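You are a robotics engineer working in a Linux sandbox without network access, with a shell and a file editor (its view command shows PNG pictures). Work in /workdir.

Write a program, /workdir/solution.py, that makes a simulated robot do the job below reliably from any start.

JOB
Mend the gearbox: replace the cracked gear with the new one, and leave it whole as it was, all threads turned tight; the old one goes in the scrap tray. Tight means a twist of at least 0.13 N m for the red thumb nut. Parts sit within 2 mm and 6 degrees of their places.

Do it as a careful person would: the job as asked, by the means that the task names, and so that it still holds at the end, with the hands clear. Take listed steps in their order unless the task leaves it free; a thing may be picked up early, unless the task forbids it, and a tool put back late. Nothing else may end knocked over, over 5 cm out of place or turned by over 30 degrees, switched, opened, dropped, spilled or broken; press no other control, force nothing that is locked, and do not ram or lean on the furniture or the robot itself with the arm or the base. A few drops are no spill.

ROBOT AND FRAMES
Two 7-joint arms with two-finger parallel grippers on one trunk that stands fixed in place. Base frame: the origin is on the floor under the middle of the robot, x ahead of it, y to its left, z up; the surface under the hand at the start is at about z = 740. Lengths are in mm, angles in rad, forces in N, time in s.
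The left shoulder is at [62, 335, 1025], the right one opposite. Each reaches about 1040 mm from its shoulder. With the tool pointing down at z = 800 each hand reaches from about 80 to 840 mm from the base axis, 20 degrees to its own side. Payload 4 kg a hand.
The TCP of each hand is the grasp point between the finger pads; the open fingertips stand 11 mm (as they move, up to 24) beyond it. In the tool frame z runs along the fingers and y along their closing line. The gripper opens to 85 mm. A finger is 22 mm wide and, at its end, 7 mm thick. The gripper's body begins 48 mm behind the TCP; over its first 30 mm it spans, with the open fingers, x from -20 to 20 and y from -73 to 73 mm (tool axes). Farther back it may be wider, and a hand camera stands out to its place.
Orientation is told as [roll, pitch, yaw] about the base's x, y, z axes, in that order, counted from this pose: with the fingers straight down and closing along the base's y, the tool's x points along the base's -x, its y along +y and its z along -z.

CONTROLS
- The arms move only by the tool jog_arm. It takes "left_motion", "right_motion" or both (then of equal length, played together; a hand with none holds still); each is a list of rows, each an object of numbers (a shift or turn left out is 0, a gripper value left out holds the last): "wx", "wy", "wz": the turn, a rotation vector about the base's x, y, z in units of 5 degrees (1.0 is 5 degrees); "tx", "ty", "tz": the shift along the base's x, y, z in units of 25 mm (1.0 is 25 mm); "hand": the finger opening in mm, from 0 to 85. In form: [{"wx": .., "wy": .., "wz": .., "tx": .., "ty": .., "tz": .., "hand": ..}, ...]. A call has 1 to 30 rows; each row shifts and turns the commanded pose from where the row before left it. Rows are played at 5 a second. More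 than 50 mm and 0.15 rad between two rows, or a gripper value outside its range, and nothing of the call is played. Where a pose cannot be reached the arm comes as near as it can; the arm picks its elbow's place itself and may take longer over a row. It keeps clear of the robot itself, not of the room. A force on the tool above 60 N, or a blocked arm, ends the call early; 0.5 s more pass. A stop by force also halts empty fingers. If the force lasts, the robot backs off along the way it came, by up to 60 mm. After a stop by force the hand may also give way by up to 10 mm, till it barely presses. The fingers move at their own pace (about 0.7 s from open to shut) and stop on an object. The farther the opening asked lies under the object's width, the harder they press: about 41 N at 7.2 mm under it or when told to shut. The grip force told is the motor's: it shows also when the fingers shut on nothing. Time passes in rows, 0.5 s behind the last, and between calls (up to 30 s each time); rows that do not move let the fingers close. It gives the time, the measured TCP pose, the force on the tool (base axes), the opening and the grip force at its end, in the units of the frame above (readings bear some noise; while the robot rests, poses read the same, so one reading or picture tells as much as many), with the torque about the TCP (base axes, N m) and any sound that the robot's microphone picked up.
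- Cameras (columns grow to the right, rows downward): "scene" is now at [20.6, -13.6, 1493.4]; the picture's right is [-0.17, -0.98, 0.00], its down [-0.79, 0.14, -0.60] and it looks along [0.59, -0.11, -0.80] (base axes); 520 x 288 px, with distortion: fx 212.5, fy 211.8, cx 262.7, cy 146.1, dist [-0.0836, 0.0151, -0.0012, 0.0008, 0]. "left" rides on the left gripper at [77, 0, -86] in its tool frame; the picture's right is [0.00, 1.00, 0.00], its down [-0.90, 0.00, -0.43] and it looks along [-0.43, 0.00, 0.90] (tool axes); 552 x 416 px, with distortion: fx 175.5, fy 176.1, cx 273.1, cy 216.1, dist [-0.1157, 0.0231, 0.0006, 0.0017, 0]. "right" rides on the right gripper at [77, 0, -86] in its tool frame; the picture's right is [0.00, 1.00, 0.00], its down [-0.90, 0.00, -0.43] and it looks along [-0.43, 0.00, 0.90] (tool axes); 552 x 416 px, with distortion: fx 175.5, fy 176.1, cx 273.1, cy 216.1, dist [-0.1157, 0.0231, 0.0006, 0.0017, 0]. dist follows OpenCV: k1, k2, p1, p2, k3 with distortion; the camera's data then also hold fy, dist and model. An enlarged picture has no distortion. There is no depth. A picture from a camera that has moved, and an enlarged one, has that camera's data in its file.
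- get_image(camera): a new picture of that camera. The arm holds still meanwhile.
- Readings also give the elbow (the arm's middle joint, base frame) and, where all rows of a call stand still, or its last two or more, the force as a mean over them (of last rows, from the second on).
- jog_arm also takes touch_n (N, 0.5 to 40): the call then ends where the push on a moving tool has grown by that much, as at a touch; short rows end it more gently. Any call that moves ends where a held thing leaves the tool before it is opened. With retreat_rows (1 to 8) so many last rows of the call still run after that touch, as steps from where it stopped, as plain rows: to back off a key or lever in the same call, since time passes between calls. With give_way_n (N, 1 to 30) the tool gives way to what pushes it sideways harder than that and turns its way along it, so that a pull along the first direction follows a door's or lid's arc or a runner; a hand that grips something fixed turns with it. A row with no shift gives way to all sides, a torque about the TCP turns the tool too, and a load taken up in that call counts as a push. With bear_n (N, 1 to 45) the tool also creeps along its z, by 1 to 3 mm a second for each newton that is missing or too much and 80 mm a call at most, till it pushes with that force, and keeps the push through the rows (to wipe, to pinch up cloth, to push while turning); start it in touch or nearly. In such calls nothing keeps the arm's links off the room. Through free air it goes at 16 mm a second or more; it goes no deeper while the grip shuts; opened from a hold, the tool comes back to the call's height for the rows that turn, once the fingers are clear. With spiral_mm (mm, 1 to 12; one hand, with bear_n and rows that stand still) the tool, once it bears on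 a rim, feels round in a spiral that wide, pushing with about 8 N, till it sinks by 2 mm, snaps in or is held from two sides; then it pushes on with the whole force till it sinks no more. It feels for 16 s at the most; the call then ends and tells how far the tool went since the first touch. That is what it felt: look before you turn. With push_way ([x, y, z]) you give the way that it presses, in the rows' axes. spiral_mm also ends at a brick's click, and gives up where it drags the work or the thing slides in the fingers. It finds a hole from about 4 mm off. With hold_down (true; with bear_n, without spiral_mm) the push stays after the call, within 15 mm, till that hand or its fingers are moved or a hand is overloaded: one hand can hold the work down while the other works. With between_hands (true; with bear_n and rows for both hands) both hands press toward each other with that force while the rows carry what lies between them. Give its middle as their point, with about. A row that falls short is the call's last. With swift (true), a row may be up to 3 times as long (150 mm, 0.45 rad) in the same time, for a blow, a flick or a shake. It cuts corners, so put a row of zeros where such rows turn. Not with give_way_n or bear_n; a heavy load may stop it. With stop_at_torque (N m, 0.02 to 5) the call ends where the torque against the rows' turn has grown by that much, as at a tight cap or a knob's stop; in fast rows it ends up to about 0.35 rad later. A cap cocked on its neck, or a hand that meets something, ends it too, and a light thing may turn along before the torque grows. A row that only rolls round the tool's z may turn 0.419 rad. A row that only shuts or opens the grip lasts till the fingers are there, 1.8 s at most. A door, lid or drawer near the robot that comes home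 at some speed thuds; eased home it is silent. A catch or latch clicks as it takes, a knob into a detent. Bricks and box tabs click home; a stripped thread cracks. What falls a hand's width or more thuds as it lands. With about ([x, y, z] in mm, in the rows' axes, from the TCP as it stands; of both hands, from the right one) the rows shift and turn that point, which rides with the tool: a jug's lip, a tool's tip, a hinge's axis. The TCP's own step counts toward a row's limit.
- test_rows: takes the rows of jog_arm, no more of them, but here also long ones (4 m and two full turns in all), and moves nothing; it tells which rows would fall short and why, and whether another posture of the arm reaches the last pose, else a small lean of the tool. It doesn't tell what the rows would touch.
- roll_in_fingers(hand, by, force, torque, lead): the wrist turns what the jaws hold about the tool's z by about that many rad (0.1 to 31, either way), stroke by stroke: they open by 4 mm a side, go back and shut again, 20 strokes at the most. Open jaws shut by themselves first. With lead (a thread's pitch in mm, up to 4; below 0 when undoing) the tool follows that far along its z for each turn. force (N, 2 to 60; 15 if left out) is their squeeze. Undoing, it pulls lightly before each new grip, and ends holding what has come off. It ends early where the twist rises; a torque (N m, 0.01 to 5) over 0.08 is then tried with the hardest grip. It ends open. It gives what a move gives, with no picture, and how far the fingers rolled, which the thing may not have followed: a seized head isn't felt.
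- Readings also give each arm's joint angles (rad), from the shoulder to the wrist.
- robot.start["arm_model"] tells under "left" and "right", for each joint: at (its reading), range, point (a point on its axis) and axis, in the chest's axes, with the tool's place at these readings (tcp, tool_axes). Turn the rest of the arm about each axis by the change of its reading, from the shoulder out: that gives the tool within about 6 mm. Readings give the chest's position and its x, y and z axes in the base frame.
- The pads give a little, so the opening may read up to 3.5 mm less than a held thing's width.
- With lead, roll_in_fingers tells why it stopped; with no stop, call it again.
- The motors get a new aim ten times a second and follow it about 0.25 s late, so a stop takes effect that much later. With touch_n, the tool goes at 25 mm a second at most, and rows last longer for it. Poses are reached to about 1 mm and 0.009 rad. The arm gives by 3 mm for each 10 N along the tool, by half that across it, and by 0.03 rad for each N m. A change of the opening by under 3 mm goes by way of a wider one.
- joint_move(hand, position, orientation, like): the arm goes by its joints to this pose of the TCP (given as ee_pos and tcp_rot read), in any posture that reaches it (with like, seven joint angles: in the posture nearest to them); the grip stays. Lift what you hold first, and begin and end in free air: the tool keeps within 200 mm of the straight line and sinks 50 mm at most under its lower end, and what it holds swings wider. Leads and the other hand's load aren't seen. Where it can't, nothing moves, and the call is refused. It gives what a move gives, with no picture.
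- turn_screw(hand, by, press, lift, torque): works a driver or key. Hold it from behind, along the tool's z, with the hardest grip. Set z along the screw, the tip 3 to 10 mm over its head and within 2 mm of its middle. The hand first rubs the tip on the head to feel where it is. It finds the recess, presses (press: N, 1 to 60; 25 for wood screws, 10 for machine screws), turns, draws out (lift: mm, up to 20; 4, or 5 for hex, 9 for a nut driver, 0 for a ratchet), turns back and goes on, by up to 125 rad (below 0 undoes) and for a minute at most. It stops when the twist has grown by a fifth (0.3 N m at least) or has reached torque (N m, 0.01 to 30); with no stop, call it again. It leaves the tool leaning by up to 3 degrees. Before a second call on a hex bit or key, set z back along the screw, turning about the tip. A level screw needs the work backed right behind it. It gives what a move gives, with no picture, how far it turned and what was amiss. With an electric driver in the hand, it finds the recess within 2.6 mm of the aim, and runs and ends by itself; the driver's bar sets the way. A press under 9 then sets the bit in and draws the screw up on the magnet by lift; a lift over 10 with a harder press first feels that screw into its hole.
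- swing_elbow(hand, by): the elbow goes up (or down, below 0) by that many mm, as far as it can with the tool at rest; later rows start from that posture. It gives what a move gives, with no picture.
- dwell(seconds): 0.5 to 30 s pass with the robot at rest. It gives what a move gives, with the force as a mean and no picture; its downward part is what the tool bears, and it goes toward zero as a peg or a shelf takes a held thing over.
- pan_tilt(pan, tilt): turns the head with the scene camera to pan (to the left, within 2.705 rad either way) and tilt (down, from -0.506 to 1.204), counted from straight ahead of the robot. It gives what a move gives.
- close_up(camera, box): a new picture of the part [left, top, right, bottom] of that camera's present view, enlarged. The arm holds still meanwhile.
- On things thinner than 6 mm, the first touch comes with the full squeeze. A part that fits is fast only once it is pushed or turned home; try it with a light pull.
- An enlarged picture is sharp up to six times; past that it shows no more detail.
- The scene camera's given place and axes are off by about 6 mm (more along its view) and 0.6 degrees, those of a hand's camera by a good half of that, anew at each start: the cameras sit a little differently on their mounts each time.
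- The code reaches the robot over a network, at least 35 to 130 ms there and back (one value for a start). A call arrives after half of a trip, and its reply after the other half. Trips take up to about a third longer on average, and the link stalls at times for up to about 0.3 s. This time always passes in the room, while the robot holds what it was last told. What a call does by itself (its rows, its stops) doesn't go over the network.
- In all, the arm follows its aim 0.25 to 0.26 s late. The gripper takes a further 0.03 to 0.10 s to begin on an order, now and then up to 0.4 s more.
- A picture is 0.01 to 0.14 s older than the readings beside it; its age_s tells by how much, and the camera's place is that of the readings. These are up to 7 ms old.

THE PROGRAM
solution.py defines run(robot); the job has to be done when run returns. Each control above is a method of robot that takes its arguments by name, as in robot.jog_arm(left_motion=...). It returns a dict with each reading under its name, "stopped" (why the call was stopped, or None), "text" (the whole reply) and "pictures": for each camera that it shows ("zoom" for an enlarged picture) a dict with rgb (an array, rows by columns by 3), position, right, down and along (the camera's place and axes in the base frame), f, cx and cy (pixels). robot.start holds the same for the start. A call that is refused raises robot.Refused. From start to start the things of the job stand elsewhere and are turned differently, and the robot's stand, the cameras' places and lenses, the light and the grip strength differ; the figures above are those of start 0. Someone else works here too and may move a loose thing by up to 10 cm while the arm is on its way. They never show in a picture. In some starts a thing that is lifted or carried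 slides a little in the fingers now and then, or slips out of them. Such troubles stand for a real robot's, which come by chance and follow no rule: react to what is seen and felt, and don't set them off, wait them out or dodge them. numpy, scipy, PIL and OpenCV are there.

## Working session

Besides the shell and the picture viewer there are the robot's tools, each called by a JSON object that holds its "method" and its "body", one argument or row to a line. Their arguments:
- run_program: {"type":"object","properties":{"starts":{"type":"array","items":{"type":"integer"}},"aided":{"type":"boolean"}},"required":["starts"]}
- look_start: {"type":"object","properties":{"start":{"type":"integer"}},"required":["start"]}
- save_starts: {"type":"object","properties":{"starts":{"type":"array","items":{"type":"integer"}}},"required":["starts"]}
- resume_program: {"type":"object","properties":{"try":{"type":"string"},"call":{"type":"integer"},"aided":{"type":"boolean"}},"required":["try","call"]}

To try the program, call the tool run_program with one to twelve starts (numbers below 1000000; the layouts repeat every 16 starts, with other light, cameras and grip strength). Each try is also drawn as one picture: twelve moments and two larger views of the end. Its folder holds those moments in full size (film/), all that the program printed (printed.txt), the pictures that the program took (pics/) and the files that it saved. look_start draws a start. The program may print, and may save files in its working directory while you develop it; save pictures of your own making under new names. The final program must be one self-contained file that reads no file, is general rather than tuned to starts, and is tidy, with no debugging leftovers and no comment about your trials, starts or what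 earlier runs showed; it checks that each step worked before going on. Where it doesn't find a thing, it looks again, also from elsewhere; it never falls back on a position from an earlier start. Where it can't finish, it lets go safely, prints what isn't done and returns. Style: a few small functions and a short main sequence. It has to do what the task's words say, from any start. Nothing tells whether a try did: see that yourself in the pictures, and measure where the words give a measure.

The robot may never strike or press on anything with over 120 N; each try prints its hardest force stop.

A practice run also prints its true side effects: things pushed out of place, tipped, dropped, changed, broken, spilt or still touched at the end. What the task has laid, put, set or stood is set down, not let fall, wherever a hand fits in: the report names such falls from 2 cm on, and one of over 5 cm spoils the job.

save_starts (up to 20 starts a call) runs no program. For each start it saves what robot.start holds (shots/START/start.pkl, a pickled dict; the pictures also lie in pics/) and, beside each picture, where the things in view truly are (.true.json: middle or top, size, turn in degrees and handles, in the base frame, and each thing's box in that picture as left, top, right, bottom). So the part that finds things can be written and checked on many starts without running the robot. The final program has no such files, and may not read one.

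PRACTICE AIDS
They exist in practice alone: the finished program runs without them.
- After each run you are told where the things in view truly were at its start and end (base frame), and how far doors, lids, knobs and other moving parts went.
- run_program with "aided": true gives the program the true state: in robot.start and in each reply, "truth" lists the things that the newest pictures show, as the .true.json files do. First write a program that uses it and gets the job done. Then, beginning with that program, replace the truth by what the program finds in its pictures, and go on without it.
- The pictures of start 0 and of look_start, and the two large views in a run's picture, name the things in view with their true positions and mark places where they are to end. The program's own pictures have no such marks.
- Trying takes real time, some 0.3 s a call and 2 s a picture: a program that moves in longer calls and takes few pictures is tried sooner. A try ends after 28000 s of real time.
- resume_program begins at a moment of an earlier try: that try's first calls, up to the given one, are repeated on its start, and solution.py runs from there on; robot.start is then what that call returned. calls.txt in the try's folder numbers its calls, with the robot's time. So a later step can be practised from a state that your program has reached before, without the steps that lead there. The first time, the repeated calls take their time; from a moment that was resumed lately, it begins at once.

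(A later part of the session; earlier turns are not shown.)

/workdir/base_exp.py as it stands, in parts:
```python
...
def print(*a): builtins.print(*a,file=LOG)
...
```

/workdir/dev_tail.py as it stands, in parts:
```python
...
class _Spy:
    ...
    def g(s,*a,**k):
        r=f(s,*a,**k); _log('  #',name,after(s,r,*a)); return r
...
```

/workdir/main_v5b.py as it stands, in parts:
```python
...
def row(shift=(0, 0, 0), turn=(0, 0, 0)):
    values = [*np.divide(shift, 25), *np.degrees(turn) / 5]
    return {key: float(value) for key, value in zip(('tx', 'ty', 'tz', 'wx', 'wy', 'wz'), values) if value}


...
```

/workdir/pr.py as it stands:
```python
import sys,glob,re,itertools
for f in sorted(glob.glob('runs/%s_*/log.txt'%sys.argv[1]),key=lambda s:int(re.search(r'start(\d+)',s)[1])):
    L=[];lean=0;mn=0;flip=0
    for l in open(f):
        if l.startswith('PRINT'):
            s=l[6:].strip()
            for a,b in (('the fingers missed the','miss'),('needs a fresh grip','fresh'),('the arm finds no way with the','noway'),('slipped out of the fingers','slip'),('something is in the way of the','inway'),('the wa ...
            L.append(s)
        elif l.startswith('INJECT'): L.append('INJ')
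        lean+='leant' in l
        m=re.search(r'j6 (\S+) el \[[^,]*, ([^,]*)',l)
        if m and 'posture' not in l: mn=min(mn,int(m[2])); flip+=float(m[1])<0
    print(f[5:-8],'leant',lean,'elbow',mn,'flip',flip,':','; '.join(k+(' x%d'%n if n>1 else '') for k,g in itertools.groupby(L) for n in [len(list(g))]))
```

{"method": "run_program", "body": {
  "starts": [0,1,3,4,5,6,7,8,9,11],
  "aided": true
}}

```text
start 0: the program ran to its end; ended at 879 s after 390 calls; force stops 0; side effects: none; picture: runs/030_start0/film.png
truly, at the start (base frame, mm): white gear middle [584.0, -26.0, 799.0], turned -90.0 degrees; new gear middle [476.0, -207.0, 749.0], turned 113.0 degrees; green gear middle [584.0, -103.0, 808.0], turned -90.0 degrees; bridge bar middle [584.0, -60.0, 826.0], turned -90.0 degrees; red thumb nut middle [584.0, 42.0, 836.0], turned -90.0 degrees; red thumb nut middle [584.0, -162.0, 836.0], turned -90.0 degrees; cracked gear middle [584.0, -64.0, 794.0], turned -90.0 degrees; scrap tray top [609.0, -295.0, 744.0], turned -94.0 degrees; scrap tray middle [609.0, -295.0, 754.0], turned -94.0 degrees; motor pinion middle [584.0, 12.0, 781.0], turned to 0.0 degrees (shut 0.0, open 360.0)
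truly, at the end (base frame, mm): white gear middle [584.0, -26.0, 799.0], turned -90.0 degrees; new gear middle [477.0, -138.0, 749.0], turned 123.0 degrees; green gear middle [584.0, -103.0, 808.0], turned -90.0 degrees; bridge bar middle [584.0, -60.0, 826.0], turned -90.0 degrees; red thumb nut middle [584.0, 42.0, 836.0], turned -90.0 degrees; red thumb nut middle [584.0, -162.0, 836.0], turned 40.0 degrees; cracked gear middle [584.0, -64.0, 794.0], turned -90.0 degrees; scrap tray top [609.0, -295.0, 744.0], turned -94.0 degrees; motor pinion middle [584.0, 12.0, 781.0], turned to 0.0 degrees (shut 0.0, open 360.0); black lead middle [442.0, 412.0, 743.0]; blue lead middle [442.0, 572.0, 743.0]; black plug middle [550.0, 457.0, 745.0], turned -90.0 degrees; black plug middle [550.0, 367.0, 745.0], turned -90.0 degrees; blue plug middle [550.0, 527.0, 745.0], turned -90.0 degrees; scrap tray middle [609.0, -295.0, 754.0], turned -94.0 degrees
truly, parts that move: motor pinion turns from 0 (shut) to 360 (open) degrees: 0 at the start, 0 to 0 on the way, 0 at the end

start 1: the program ran to its end; ended at 1100 s after 625 calls; force stops 0; side effects: none; picture: runs/030_start1/film.png
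truly, at the start (base frame, mm): white gear middle [484.0, -76.0, 799.0], turned -90.0 degrees; new gear middle [351.0, -194.0, 749.0], turned 71.0 degrees; green gear middle [484.0, -152.0, 808.0], turned -90.0 degrees; bridge bar middle [484.0, -110.0, 826.0], turned -90.0 degrees; red thumb nut middle [484.0, -8.0, 836.0], turned -90.0 degrees; red thumb nut middle [484.0, -212.0, 836.0], turned -90.0 degrees; cracked gear middle [484.0, -114.0, 794.0], turned -90.0 degrees; scrap tray top [433.0, -376.0, 744.0], turned -65.0 degrees; motor pinion middle [484.0, -38.0, 781.0], turned to 0.0 degrees (shut 0.0, open 360.0); scrap tray middle [433.0, -376.0, 754.0], turned -65.0 degrees; black plug middle [450.0, 317.0, 745.0], turned -90.0 degrees; gearbox leaflet middle [724.0, -53.0, 873.0], turned -70.0 degrees; black lead middle [341.0, 362.0, 743.0]
truly, at the end (base frame, mm): white gear middle [484.0, -76.0, 799.0], turned -90.0 degrees; new gear middle [344.0, -111.0, 749.0], turned 34.0 degrees; green gear middle [394.0, -229.0, 753.0], turned -90.0 degrees; bridge bar middle [282.0, 39.0, 744.0], turned -90.0 degrees; red thumb nut middle [352.0, 56.0, 746.0], turned -77.0 degrees; red thumb nut middle [361.0, -48.0, 746.0], turned -87.0 degrees; cracked gear middle [484.0, -114.0, 794.0], turned -90.0 degrees; scrap tray top [433.0, -376.0, 744.0], turned -65.0 degrees; motor pinion middle [484.0, -38.0, 781.0], turned to 0.0 degrees (shut 0.0, open 360.0); gearbox leaflet middle [724.0, -53.0, 873.0], turned -70.0 degrees; black plug middle [450.0, 407.0, 745.0], turned -90.0 degrees; black lead middle [341.0, 362.0, 743.0]; blue plug middle [450.0, 477.0, 745.0], turned -90.0 degrees; blue lead middle [342.0, 522.0, 743.0]; black plug middle [450.0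, 317.0, 745.0], turned -90.0 degrees; motor stand middle [599.0, 397.0, 806.0], turned -90.0 degrees
truly, parts that move: motor pinion turns from 0 (shut) to 360 (open) degrees: 0 at the start, 0 to 0 on the way, 0 at the end

start 3: the program ran to its end; ended at 1269 s after 696 calls; force stops 0; side effects: none; picture: runs/030_start3/film.png
truly, at the start (base frame, mm): white gear middle [484.0, -26.0, 799.0], turned -90.0 degrees; new gear middle [408.0, -56.0, 749.0], turned -11.0 degrees; green gear middle [484.0, -103.0, 808.0], turned -90.0 degrees; bridge bar middle [484.0, -60.0, 826.0], turned -90.0 degrees; red thumb nut middle [484.0, 42.0, 836.0], turned -90.0 degrees; red thumb nut middle [484.0, -162.0, 836.0], turned -90.0 degrees; cracked gear middle [484.0, -64.0, 794.0], turned -90.0 degrees; scrap tray top [323.0, -337.0, 744.0], turned -56.0 degrees; motor pinion middle [484.0, 12.0, 781.0], turned to 0.0 degrees (shut 0.0, open 360.0); scrap tray middle [323.0, -337.0, 754.0], turned -56.0 degrees; gearbox leaflet middle [765.0, -173.0, 873.0], turned -87.0 degrees
truly, at the end (base frame, mm): white gear middle [484.0, -26.0, 799.0], turned -90.0 degrees; new gear middle [354.0, -61.0, 749.0], turned -1.0 degrees; green gear middle [484.0, -103.0, 808.0], turned -90.0 degrees; bridge bar middle [484.0, -60.0, 826.0], turned -90.0 degrees; red thumb nut middle [484.0, 42.0, 836.0], turned -90.0 degrees; red thumb nut middle [297.0, -19.0, 749.0], turned 67.0 degrees; cracked gear middle [484.0, -64.0, 794.0], turned -90.0 degrees; scrap tray top [323.0, -337.0, 744.0], turned -56.0 degrees; motor pinion middle [484.0, 12.0, 781.0], turned to 0.0 degrees (shut 0.0, open 360.0); black lead middle [342.0, 412.0, 743.0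]; black plug middle [450.0, 457.0, 745.0], turned -90.0 degrees; black plug middle [450.0, 367.0, 745.0], turned -90.0 degrees; blue plug middle [450.0, 527.0, 745.0], turned -90.0 degrees; motor stand middle [599.0, 447.0, 806.0], turned -90.0 degrees; blue lead middle [342.0, 572.0, 743.0]; gearbox leaflet middle [765.0, -173.0, 873.0], turned -87.0 degrees
truly, parts that move: motor pinion turns from 0 (shut) to 360 (open) degrees: 0 at the start, 0 to 0 on the way, 0 at the end

start 4: the program ran to its end; ended at 1185 s after 730 calls; force stops 0; side effects: none; picture: runs/030_start4/film.png
truly, at the start (base frame, mm): white gear middle [484.0, -76.0, 799.0], turned -90.0 degrees; new gear middle [285.0, -353.0, 749.0], turned -80.0 degrees; green gear middle [484.0, -153.0, 808.0], turned -90.0 degrees; bridge bar middle [484.0, -110.0, 826.0], turned -90.0 degrees; red thumb nut middle [484.0, -8.0, 836.0], turned -90.0 degrees; red thumb nut middle [484.0, -212.0, 836.0], turned -90.0 degrees; cracked gear middle [484.0, -114.0, 794.0], turned -90.0 degrees; scrap tray top [359.0, -188.0, 744.0], turned -53.0 degrees; motor pinion middle [484.0, -38.0, 781.0], turned to 0.0 degrees (shut 0.0, open 360.0); scrap tray middle [359.0, -188.0, 754.0], turned -53.0 degrees; gearbox leaflet middle [665.0, -182.0, 873.0], turned -88.0 degrees
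truly, at the end (base frame, mm): white gear middle [484.0, -76.0, 799.0], turned -90.0 degrees; new gear middle [341.0, -47.0, 749.0], turned -62.0 degrees; green gear middle [334.0, 145.0, 753.0], turned 96.0 degrees; bridge bar middle [274.0, -5.0, 744.0], turned -90.0 degrees; red thumb nut middle [384.0, 99.0, 746.0], turned -78.0 degrees; red thumb nut middle [343.0, 26.0, 746.0], turned -78.0 degrees; cracked gear middle [484.0, -114.0, 794.0], turned -90.0 degrees; scrap tray top [349.0, -164.0, 744.0], turned -52.0 degrees; motor pinion middle [484.0, -38.0, 781.0], turned to 0.0 degrees (shut 0.0, open 360.0); scrap tray middle [349.0, -164.0, 754.0], turned -52.0 degrees; gearbox leaflet middle [665.0, -182.0, 873.0], turned -88.0 degrees; black plug middle [450.0, 407.0, 745.0], turned -90.0 degrees; black lead middle [342.0, 362.0, 743.0]; blue plug middle [450.0, 477.0, 745.0], turned -90.0 degrees; blue lead middle [342.0, 522.0, 743.0]; black plug middle [450.0, 317.0, 745.0], turned -90.0 degrees
truly, parts that move: motor pinion turns from 0 (shut) to 360 (open) degrees: 0 at the start, 0 to 0 on the way, 0 at the end

start 5: the program ran to its end; ended at 1346 s after 683 calls; force stops 0; side effects: none; picture: runs/030_start5/film.png
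truly, at the start (base frame, mm): white gear middle [584.0, -26.0, 799.0], turned -90.0 degrees; new gear middle [460.0, -314.0, 749.0], turned 75.0 degrees; green gear middle [584.0, -102.0, 808.0], turned -90.0 degrees; bridge bar middle [584.0, -60.0, 826.0], turned -90.0 degrees; red thumb nut middle [584.0, 42.0, 836.0], turned -90.0 degrees; red thumb nut middle [584.0, -162.0, 836.0], turned -90.0 degrees; cracked gear middle [584.0, -64.0, 794.0], turned -90.0 degrees; scrap tray top [584.0, -267.0, 744.0], turned -165.0 degrees; scrap tray middle [584.0, -267.0, 754.0], turned -165.0 degrees; motor pinion middle [584.0, 12.0, 781.0], turned to 0.0 degrees (shut 0.0, open 360.0)
truly, at the end (base frame, mm): white gear middle [584.0, -26.0, 799.0], turned -90.0 degrees; new gear middle [443.0, -59.0, 749.0], turned 46.0 degrees; green gear middle [414.0, -240.0, 753.0], turned 136.0 degrees; bridge bar middle [394.0, 106.0, 744.0], turned -90.0 degrees; red thumb nut middle [454.0, 106.0, 746.0], turned -77.0 degrees; red thumb nut middle [443.0, -165.0, 746.0], turned -77.0 degrees; cracked gear middle [584.0, -64.0, 794.0], turned -90.0 degrees; scrap tray top [584.0, -267.0, 744.0], turned -165.0 degrees; motor pinion middle [584.0, 12.0, 781.0], turned to 0.0 degrees (shut 0.0, open 360.0); black lead middle [441.0, 412.0, 743.0]; scrap tray middle [584.0, -267.0, 754.0], turned -165.0 degrees; blue lead middle [442.0, 572.0, 743.0]; black plug middle [550.0, 457.0, 745.0], turned -90.0 degrees; black plug middle [550.0, 367.0, 745.0], turned -90.0 degrees; blue plug middle [550.0, 527.0, 745.0], turned -90.0 degrees
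truly, parts that move: motor pinion turns from 0 (shut) to 360 (open) degrees: 0 at the start, 0 to 0 on the way, 0 at the end

start 6: the program ran to its end; ended at 1158 s after 580 calls; force stops 0; side effects: none; picture: runs/030_start6/film.png
truly, at the start (base frame, mm): white gear middle [534.0, -26.0, 799.0], turned -90.0 degrees; new gear middle [506.0, -279.0, 749.0], turned 77.0 degrees; green gear middle [534.0, -102.0, 808.0], turned -90.0 degrees; bridge bar middle [534.0, -60.0, 826.0], turned -90.0 degrees; red thumb nut middle [534.0, 42.0, 836.0], turned -90.0 degrees; red thumb nut middle [534.0, -162.0, 836.0], turned -90.0 degrees; cracked gear middle [534.0, -64.0, 794.0], turned -90.0 degrees; scrap tray top [385.0, -234.0, 744.0], turned -7.0 degrees; scrap tray middle [385.0, -234.0, 754.0], turned -7.0 degrees; motor pinion middle [534.0, 12.0, 781.0], turned to 0.0 degrees (shut 0.0, open 360.0); black plug middle [500.0, 367.0, 745.0], turned -90.0 degrees
truly, at the end (base frame, mm): white gear middle [534.0, -26.0, 799.0], turned -90.0 degrees; new gear middle [393.0, -60.0, 749.0], turned 123.0 degrees; green gear middle [413.0, -359.0, 753.0], turned 11.0 degrees; bridge bar middle [345.0, 105.0, 744.0], turned -90.0 degrees; red thumb nut middle [403.0, 105.0, 746.0], turned -77.0 degrees; red thumb nut middle [393.0, -133.0, 746.0], turned -76.0 degrees; cracked gear middle [534.0, -64.0, 794.0], turned -90.0 degrees; scrap tray top [385.0, -234.0, 744.0], turned -7.0 degrees; motor pinion middle [534.0, 12.0, 781.0], turned to 0.0 degrees (shut 0.0, open 360.0); scrap tray middle [385.0, -234.0, 754.0], turned -7.0 degrees; black lead middle [391.0, 412.0, 743.0]; black plug middle [500.0, 457.0, 745.0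], turned -90.0 degrees; black plug middle [500.0, 367.0, 745.0], turned -90.0 degrees; blue lead middle [392.0, 572.0, 743.0]; blue plug middle [500.0, 527.0, 745.0], turned -90.0 degrees; motor stand middle [649.0, 447.0, 806.0], turned -90.0 degrees
truly, parts that move: motor pinion turns from 0 (shut) to 360 (open) degrees: 0 at the start, 0 to 0 on the way, 0 at the end

start 7: the program crashed; ended at 827 s after 829 calls; force stops 0; side effects: drive last is still touched; picture: runs/030_start7/film.png
truly, at the start (base frame, mm): white gear middle [484.0, -26.0, 799.0], turned -90.0 degrees; new gear middle [442.0, -345.0, 749.0], turned -67.0 degrees; green gear middle [484.0, -102.0, 808.0], turned -90.0 degrees; bridge bar middle [484.0, -60.0, 826.0], turned -90.0 degrees; red thumb nut middle [484.0, 42.0, 836.0], turned -90.0 degrees; red thumb nut middle [484.0, -162.0, 836.0], turned -90.0 degrees; cracked gear middle [484.0, -64.0, 794.0], turned -90.0 degrees; scrap tray top [379.0, -123.0, 744.0], turned -160.0 degrees; motor pinion middle [484.0, 12.0, 781.0], turned to 0.0 degrees (shut 0.0, open 360.0); gearbox leaflet middle [702.0, 42.0, 873.0], turned -91.0 degrees; scrap tray middle [379.0, -123.0, 754.0], turned -160.0 degrees; black plug middle [450.0, 367.0, 745.0], turned -90.0 degrees
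truly, at the end (base frame, mm): white gear middle [484.0, -26.0, 799.0], turned -90.0 degrees; new gear middle [344.0, -1.0, 749.0], turned 16.0 degrees; green gear middle [377.0, 77.0, 756.0], turned -146.0 degrees; brass sleeve middle [344.0, 75.0, 749.0], turned -108.0 degrees; bridge bar middle [275.0, 135.0, 744.0], turned -90.0 degrees; red thumb nut middle [263.0, -15.0, 746.0], turned -155.0 degrees; red thumb nut middle [394.0, -239.0, 746.0], turned -77.0 degrees; cracked gear middle [484.0, -64.0, 794.0], turned -90.0 degrees; scrap tray top [379.0, -123.0, 744.0], turned -160.0 degrees; motor pinion middle [484.0, 12.0, 781.0], turned to 0.0 degrees (shut 0.0, open 360.0); scrap tray middle [379.0, -123.0, 754.0], turned -160.0 degrees; black plug middle [450.0, 367.0, 745.0], turned -90.0 degrees; gearbox leaflet middle [702.0, 42.0, 873.0], turned -91.0 degrees; black lead middle [341.0, 412.0, 743.0]; black plug middle [450.0, 457.0, 745.0], turned -90.0 degrees; blue plug middle [450.0, 527.0, 745.0], turned -90.0 degrees
truly, parts that move: motor pinion turns from 0 (shut) to 360 (open) degrees: 0 at the start, 0 to 0 on the way, 0 at the end
Traceback (most recent call last):
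  File "solution.py", line 535, in attempt
    return step(*parts)
  File "solution.py", line 995, in again
    job.take(part); job.park(part)
    ~~~~~~~~^^^^^^
  File "solution.py", line 789, in take
    raise Mishap(f'the {part.name} needs a fresh grip')
<run_path>.Mishap: the green gear needs a fresh grip

During handling of the above exception, another exception occurred:

Traceback (most recent call last):
  File "solution.py", line 978, in _run
    try: _main(_Spy(robot))
         ~~~~~^^^^^^^^^^^^^
  File "solution.py", line 1015, in _flip
    job.attempt(tip,part); print('TIPPED',part.name); job.attempt(again,part); print('RIGHTED')
                                                      ~~~~~~~~~~~^^^^^^^^^^^^
  File "solution.py", line 538, in attempt
    self.free_hand()
    ~~~~~~~~~~~~~~^^
  File "solution.py", line 548, in free_hand
    self.park(hand.load)
    ~~~~~~~~~^^^^^^^^^^^
  File "solution.py", line 808, in park
    self.set_down(part, *self.choose(part, options))
                         ~~~~~~~~~~~^^^^^^^^^^^^^^^
  File "solution.py", line 970, in g
    r=f(s,*a,**k); _log('  #',name,after(s,r,*a)); return r
  File "solution.py", line 720, in choose
    if self.hand.can_go(self.way_in(part, *pose), *pose[1:]):
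       ~~~~~~~~~~~~~~~~^^^^^^^^^^^^^^^^^^^^^^^^^^^^^^^^^^^^^
  File "solution.py", line 989, in _cg2
    if _N[0]>400: raise RuntimeError('too many tests')
                  ^^^^^^^^^^^^^^^^^^^^^^^^^^^^^^^^^^^^
RuntimeError: too many tests

start 8: the program ran to its end; ended at 827 s after 398 calls; force stops 0; side effects: none; picture: runs/030_start8/film.png
truly, at the start (base frame, mm): white gear middle [434.0, -76.0, 799.0], turned -90.0 degrees; new gear middle [370.0, -380.0, 749.0], turned -151.0 degrees; green gear middle [434.0, -153.0, 808.0], turned -90.0 degrees; bridge bar middle [434.0, -110.0, 826.0], turned -90.0 degrees; red thumb nut middle [434.0, -8.0, 836.0], turned -90.0 degrees; red thumb nut middle [434.0, -212.0, 836.0], turned -90.0 degrees; cracked gear middle [434.0, -114.0, 794.0], turned -90.0 degrees; scrap tray top [291.0, -192.0, 744.0], turned -117.0 degrees; motor pinion middle [434.0, -38.0, 781.0], turned to 0.0 degrees (shut 0.0, open 360.0); gearbox leaflet middle [725.0, -153.0, 873.0], turned -95.0 degrees; scrap tray middle [291.0, -192.0, 754.0], turned -117.0 degrees; motor stand middle [549.0, 397.0, 806.0], turned -90.0 degrees; black plug middle [400.0, 317.0, 745.0], turned -90.0 degrees
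truly, at the end (base frame, mm): white gear middle [434.0, -76.0, 799.0], turned -90.0 degrees; new gear middle [294.0, -50.0, 749.0], turned -150.0 degrees; green gear middle [434.0, -153.0, 808.0], turned -90.0 degrees; bridge bar middle [434.0, -110.0, 826.0], turned -90.0 degrees; red thumb nut middle [434.0, -8.0, 836.0], turned -90.0 degrees; red thumb nut middle [434.0, -212.0, 836.0], turned -46.0 degrees; cracked gear middle [434.0, -114.0, 794.0], turned -90.0 degrees; scrap tray top [291.0, -192.0, 744.0], turned -117.0 degrees; motor pinion middle [434.0, -38.0, 781.0], turned to 0.0 degrees (shut 0.0, open 360.0); scrap tray middle [291.0, -192.0, 754.0], turned -117.0 degrees; black plug middle [400.0, 407.0, 745.0], turned -90.0 degrees; motor stand middle [549.0, 397.0, 806.0], turned -90.0 degrees; blue plug middle [400.0, 477.0, 745.0], turned -90.0 degrees; gearbox leaflet middle [725.0, -153.0, 873.0], turned -95.0 degrees; black plug middle [400.0, 317.0, 745.0], turned -90.0 degrees; black lead middle [292.0, 362.0, 743.0]
truly, parts that move: motor pinion turns from 0 (shut) to 360 (open) degrees: 0 at the start, 0 to 0 on the way, 0 at the end

start 9: the program ran to its end; ended at 1090 s after 575 calls; force stops 0; side effects: none; picture: runs/030_start9/film.png
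truly, at the start (base frame, mm): white gear middle [484.0, -26.0, 799.0], turned -90.0 degrees; new gear middle [313.0, -275.0, 749.0], turned 164.0 degrees; green gear middle [484.0, -103.0, 808.0], turned -90.0 degrees; bridge bar middle [484.0, -60.0, 826.0], turned -90.0 degrees; red thumb nut middle [484.0, 42.0, 836.0], turned -90.0 degrees; red thumb nut middle [484.0, -162.0, 836.0], turned -90.0 degrees; cracked gear middle [484.0, -64.0, 794.0], turned -90.0 degrees; scrap tray top [483.0, -282.0, 744.0], turned -85.0 degrees; scrap tray middle [483.0, -282.0, 754.0], turned -85.0 degrees; motor pinion middle [484.0, 12.0, 781.0], turned to 0.0 degrees (shut 0.0, open 360.0); gearbox leaflet middle [707.0, -141.0, 873.0], turned -80.0 degrees
truly, at the end (base frame, mm): white gear middle [484.0, -26.0, 799.0], turned -90.0 degrees; new gear middle [345.0, -59.0, 749.0], turned 148.0 degrees; green gear middle [394.0, -180.0, 753.0], turned 178.0 degrees; bridge bar middle [294.0, 105.0, 744.0], turned -90.0 degrees; red thumb nut middle [354.0, 104.0, 746.0], turned -79.0 degrees; red thumb nut middle [344.0, -136.0, 746.0], turned -77.0 degrees; cracked gear middle [484.0, -64.0, 794.0], turned -90.0 degrees; scrap tray top [483.0, -282.0, 744.0], turned -85.0 degrees; motor pinion middle [484.0, 12.0, 781.0], turned to 0.0 degrees (shut 0.0, open 360.0); gearbox leaflet middle [707.0, -141.0, 873.0], turned -80.0 degrees; black lead middle [342.0, 412.0, 743.0]; scrap tray middle [483.0, -282.0, 754.0], turned -85.0 degrees; black plug middle [450.0, 457.0, 745.0], turned -90.0 degrees; black plug middle [450.0, 367.0, 745.0], turned -90.0 degrees; blue plug middle [450.0, 527.0, 745.0], turned -90.0 degrees; motor stand middle [599.0, 447.0, 806.0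], turned -90.0 degrees
truly, parts that move: motor pinion turns from 0 (shut) to 360 (open) degrees: 0 at the start, 0 to 0 on the way, 0 at the end

start 11: the program ran to its end; ended at 1040 s after 545 calls; force stops 0; side effects: none; picture: runs/030_start11/film.png
truly, at the start (base frame, mm): white gear middle [434.0, -26.0, 799.0], turned -90.0 degrees; new gear middle [273.0, -76.0, 749.0], turned -135.0 degrees; green gear middle [434.0, -103.0, 808.0], turned -90.0 degrees; bridge bar middle [434.0, -60.0, 826.0], turned -90.0 degrees; red thumb nut middle [434.0, 42.0, 836.0], turned -90.0 degrees; red thumb nut middle [434.0, -162.0, 836.0], turned -90.0 degrees; cracked gear middle [434.0, -64.0, 794.0], turned -90.0 degrees; scrap tray top [383.0, -305.0, 744.0], turned 44.0 degrees; gearbox leaflet middle [634.0, 22.0, 873.0], turned -91.0 degrees; scrap tray middle [383.0, -305.0, 754.0], turned 44.0 degrees; motor pinion middle [434.0, 12.0, 781.0], turned to 0.0 degrees (shut 0.0, open 360.0); black plug middle [400.0, 367.0, 745.0], turned -90.0 degrees; motor stand middle [549.0, 447.0, 806.0], turned -90.0 degrees
truly, at the end (base frame, mm): white gear middle [434.0, -26.0, 799.0], turned -90.0 degrees; new gear middle [293.0, -28.0, 749.0], turned -8.0 degrees; green gear middle [343.0, -104.0, 753.0], turned -45.0 degrees; bridge bar middle [224.0, -14.0, 744.0], turned -90.0 degrees; red thumb nut middle [334.0, 151.0, 746.0], turned -78.0 degrees; red thumb nut middle [294.0, 45.0, 746.0], turned -78.0 degrees; cracked gear middle [434.0, -64.0, 794.0], turned -90.0 degrees; scrap tray top [383.0, -305.0, 744.0], turned 44.0 degrees; motor pinion middle [434.0, 12.0, 781.0], turned to 0.0 degrees (shut 0.0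, open 360.0); gearbox leaflet middle [634.0, 22.0, 873.0], turned -91.0 degrees; black plug middle [400.0, 457.0, 745.0], turned -90.0 degrees; black plug middle [400.0, 367.0, 745.0], turned -90.0 degrees; motor stand middle [549.0, 447.0, 806.0], turned -90.0 degrees; black lead middle [292.0, 412.0, 743.0]; blue plug middle [400.0, 527.0, 745.0], turned -90.0 degrees; scrap tray middle [383.0, -305.0, 754.0], turned 44.0 degrees
truly, parts that move: motor pinion turns from 0 (shut) to 360 (open) degrees: 0 at the start, 0 to 0 on the way, 0 at the end
```

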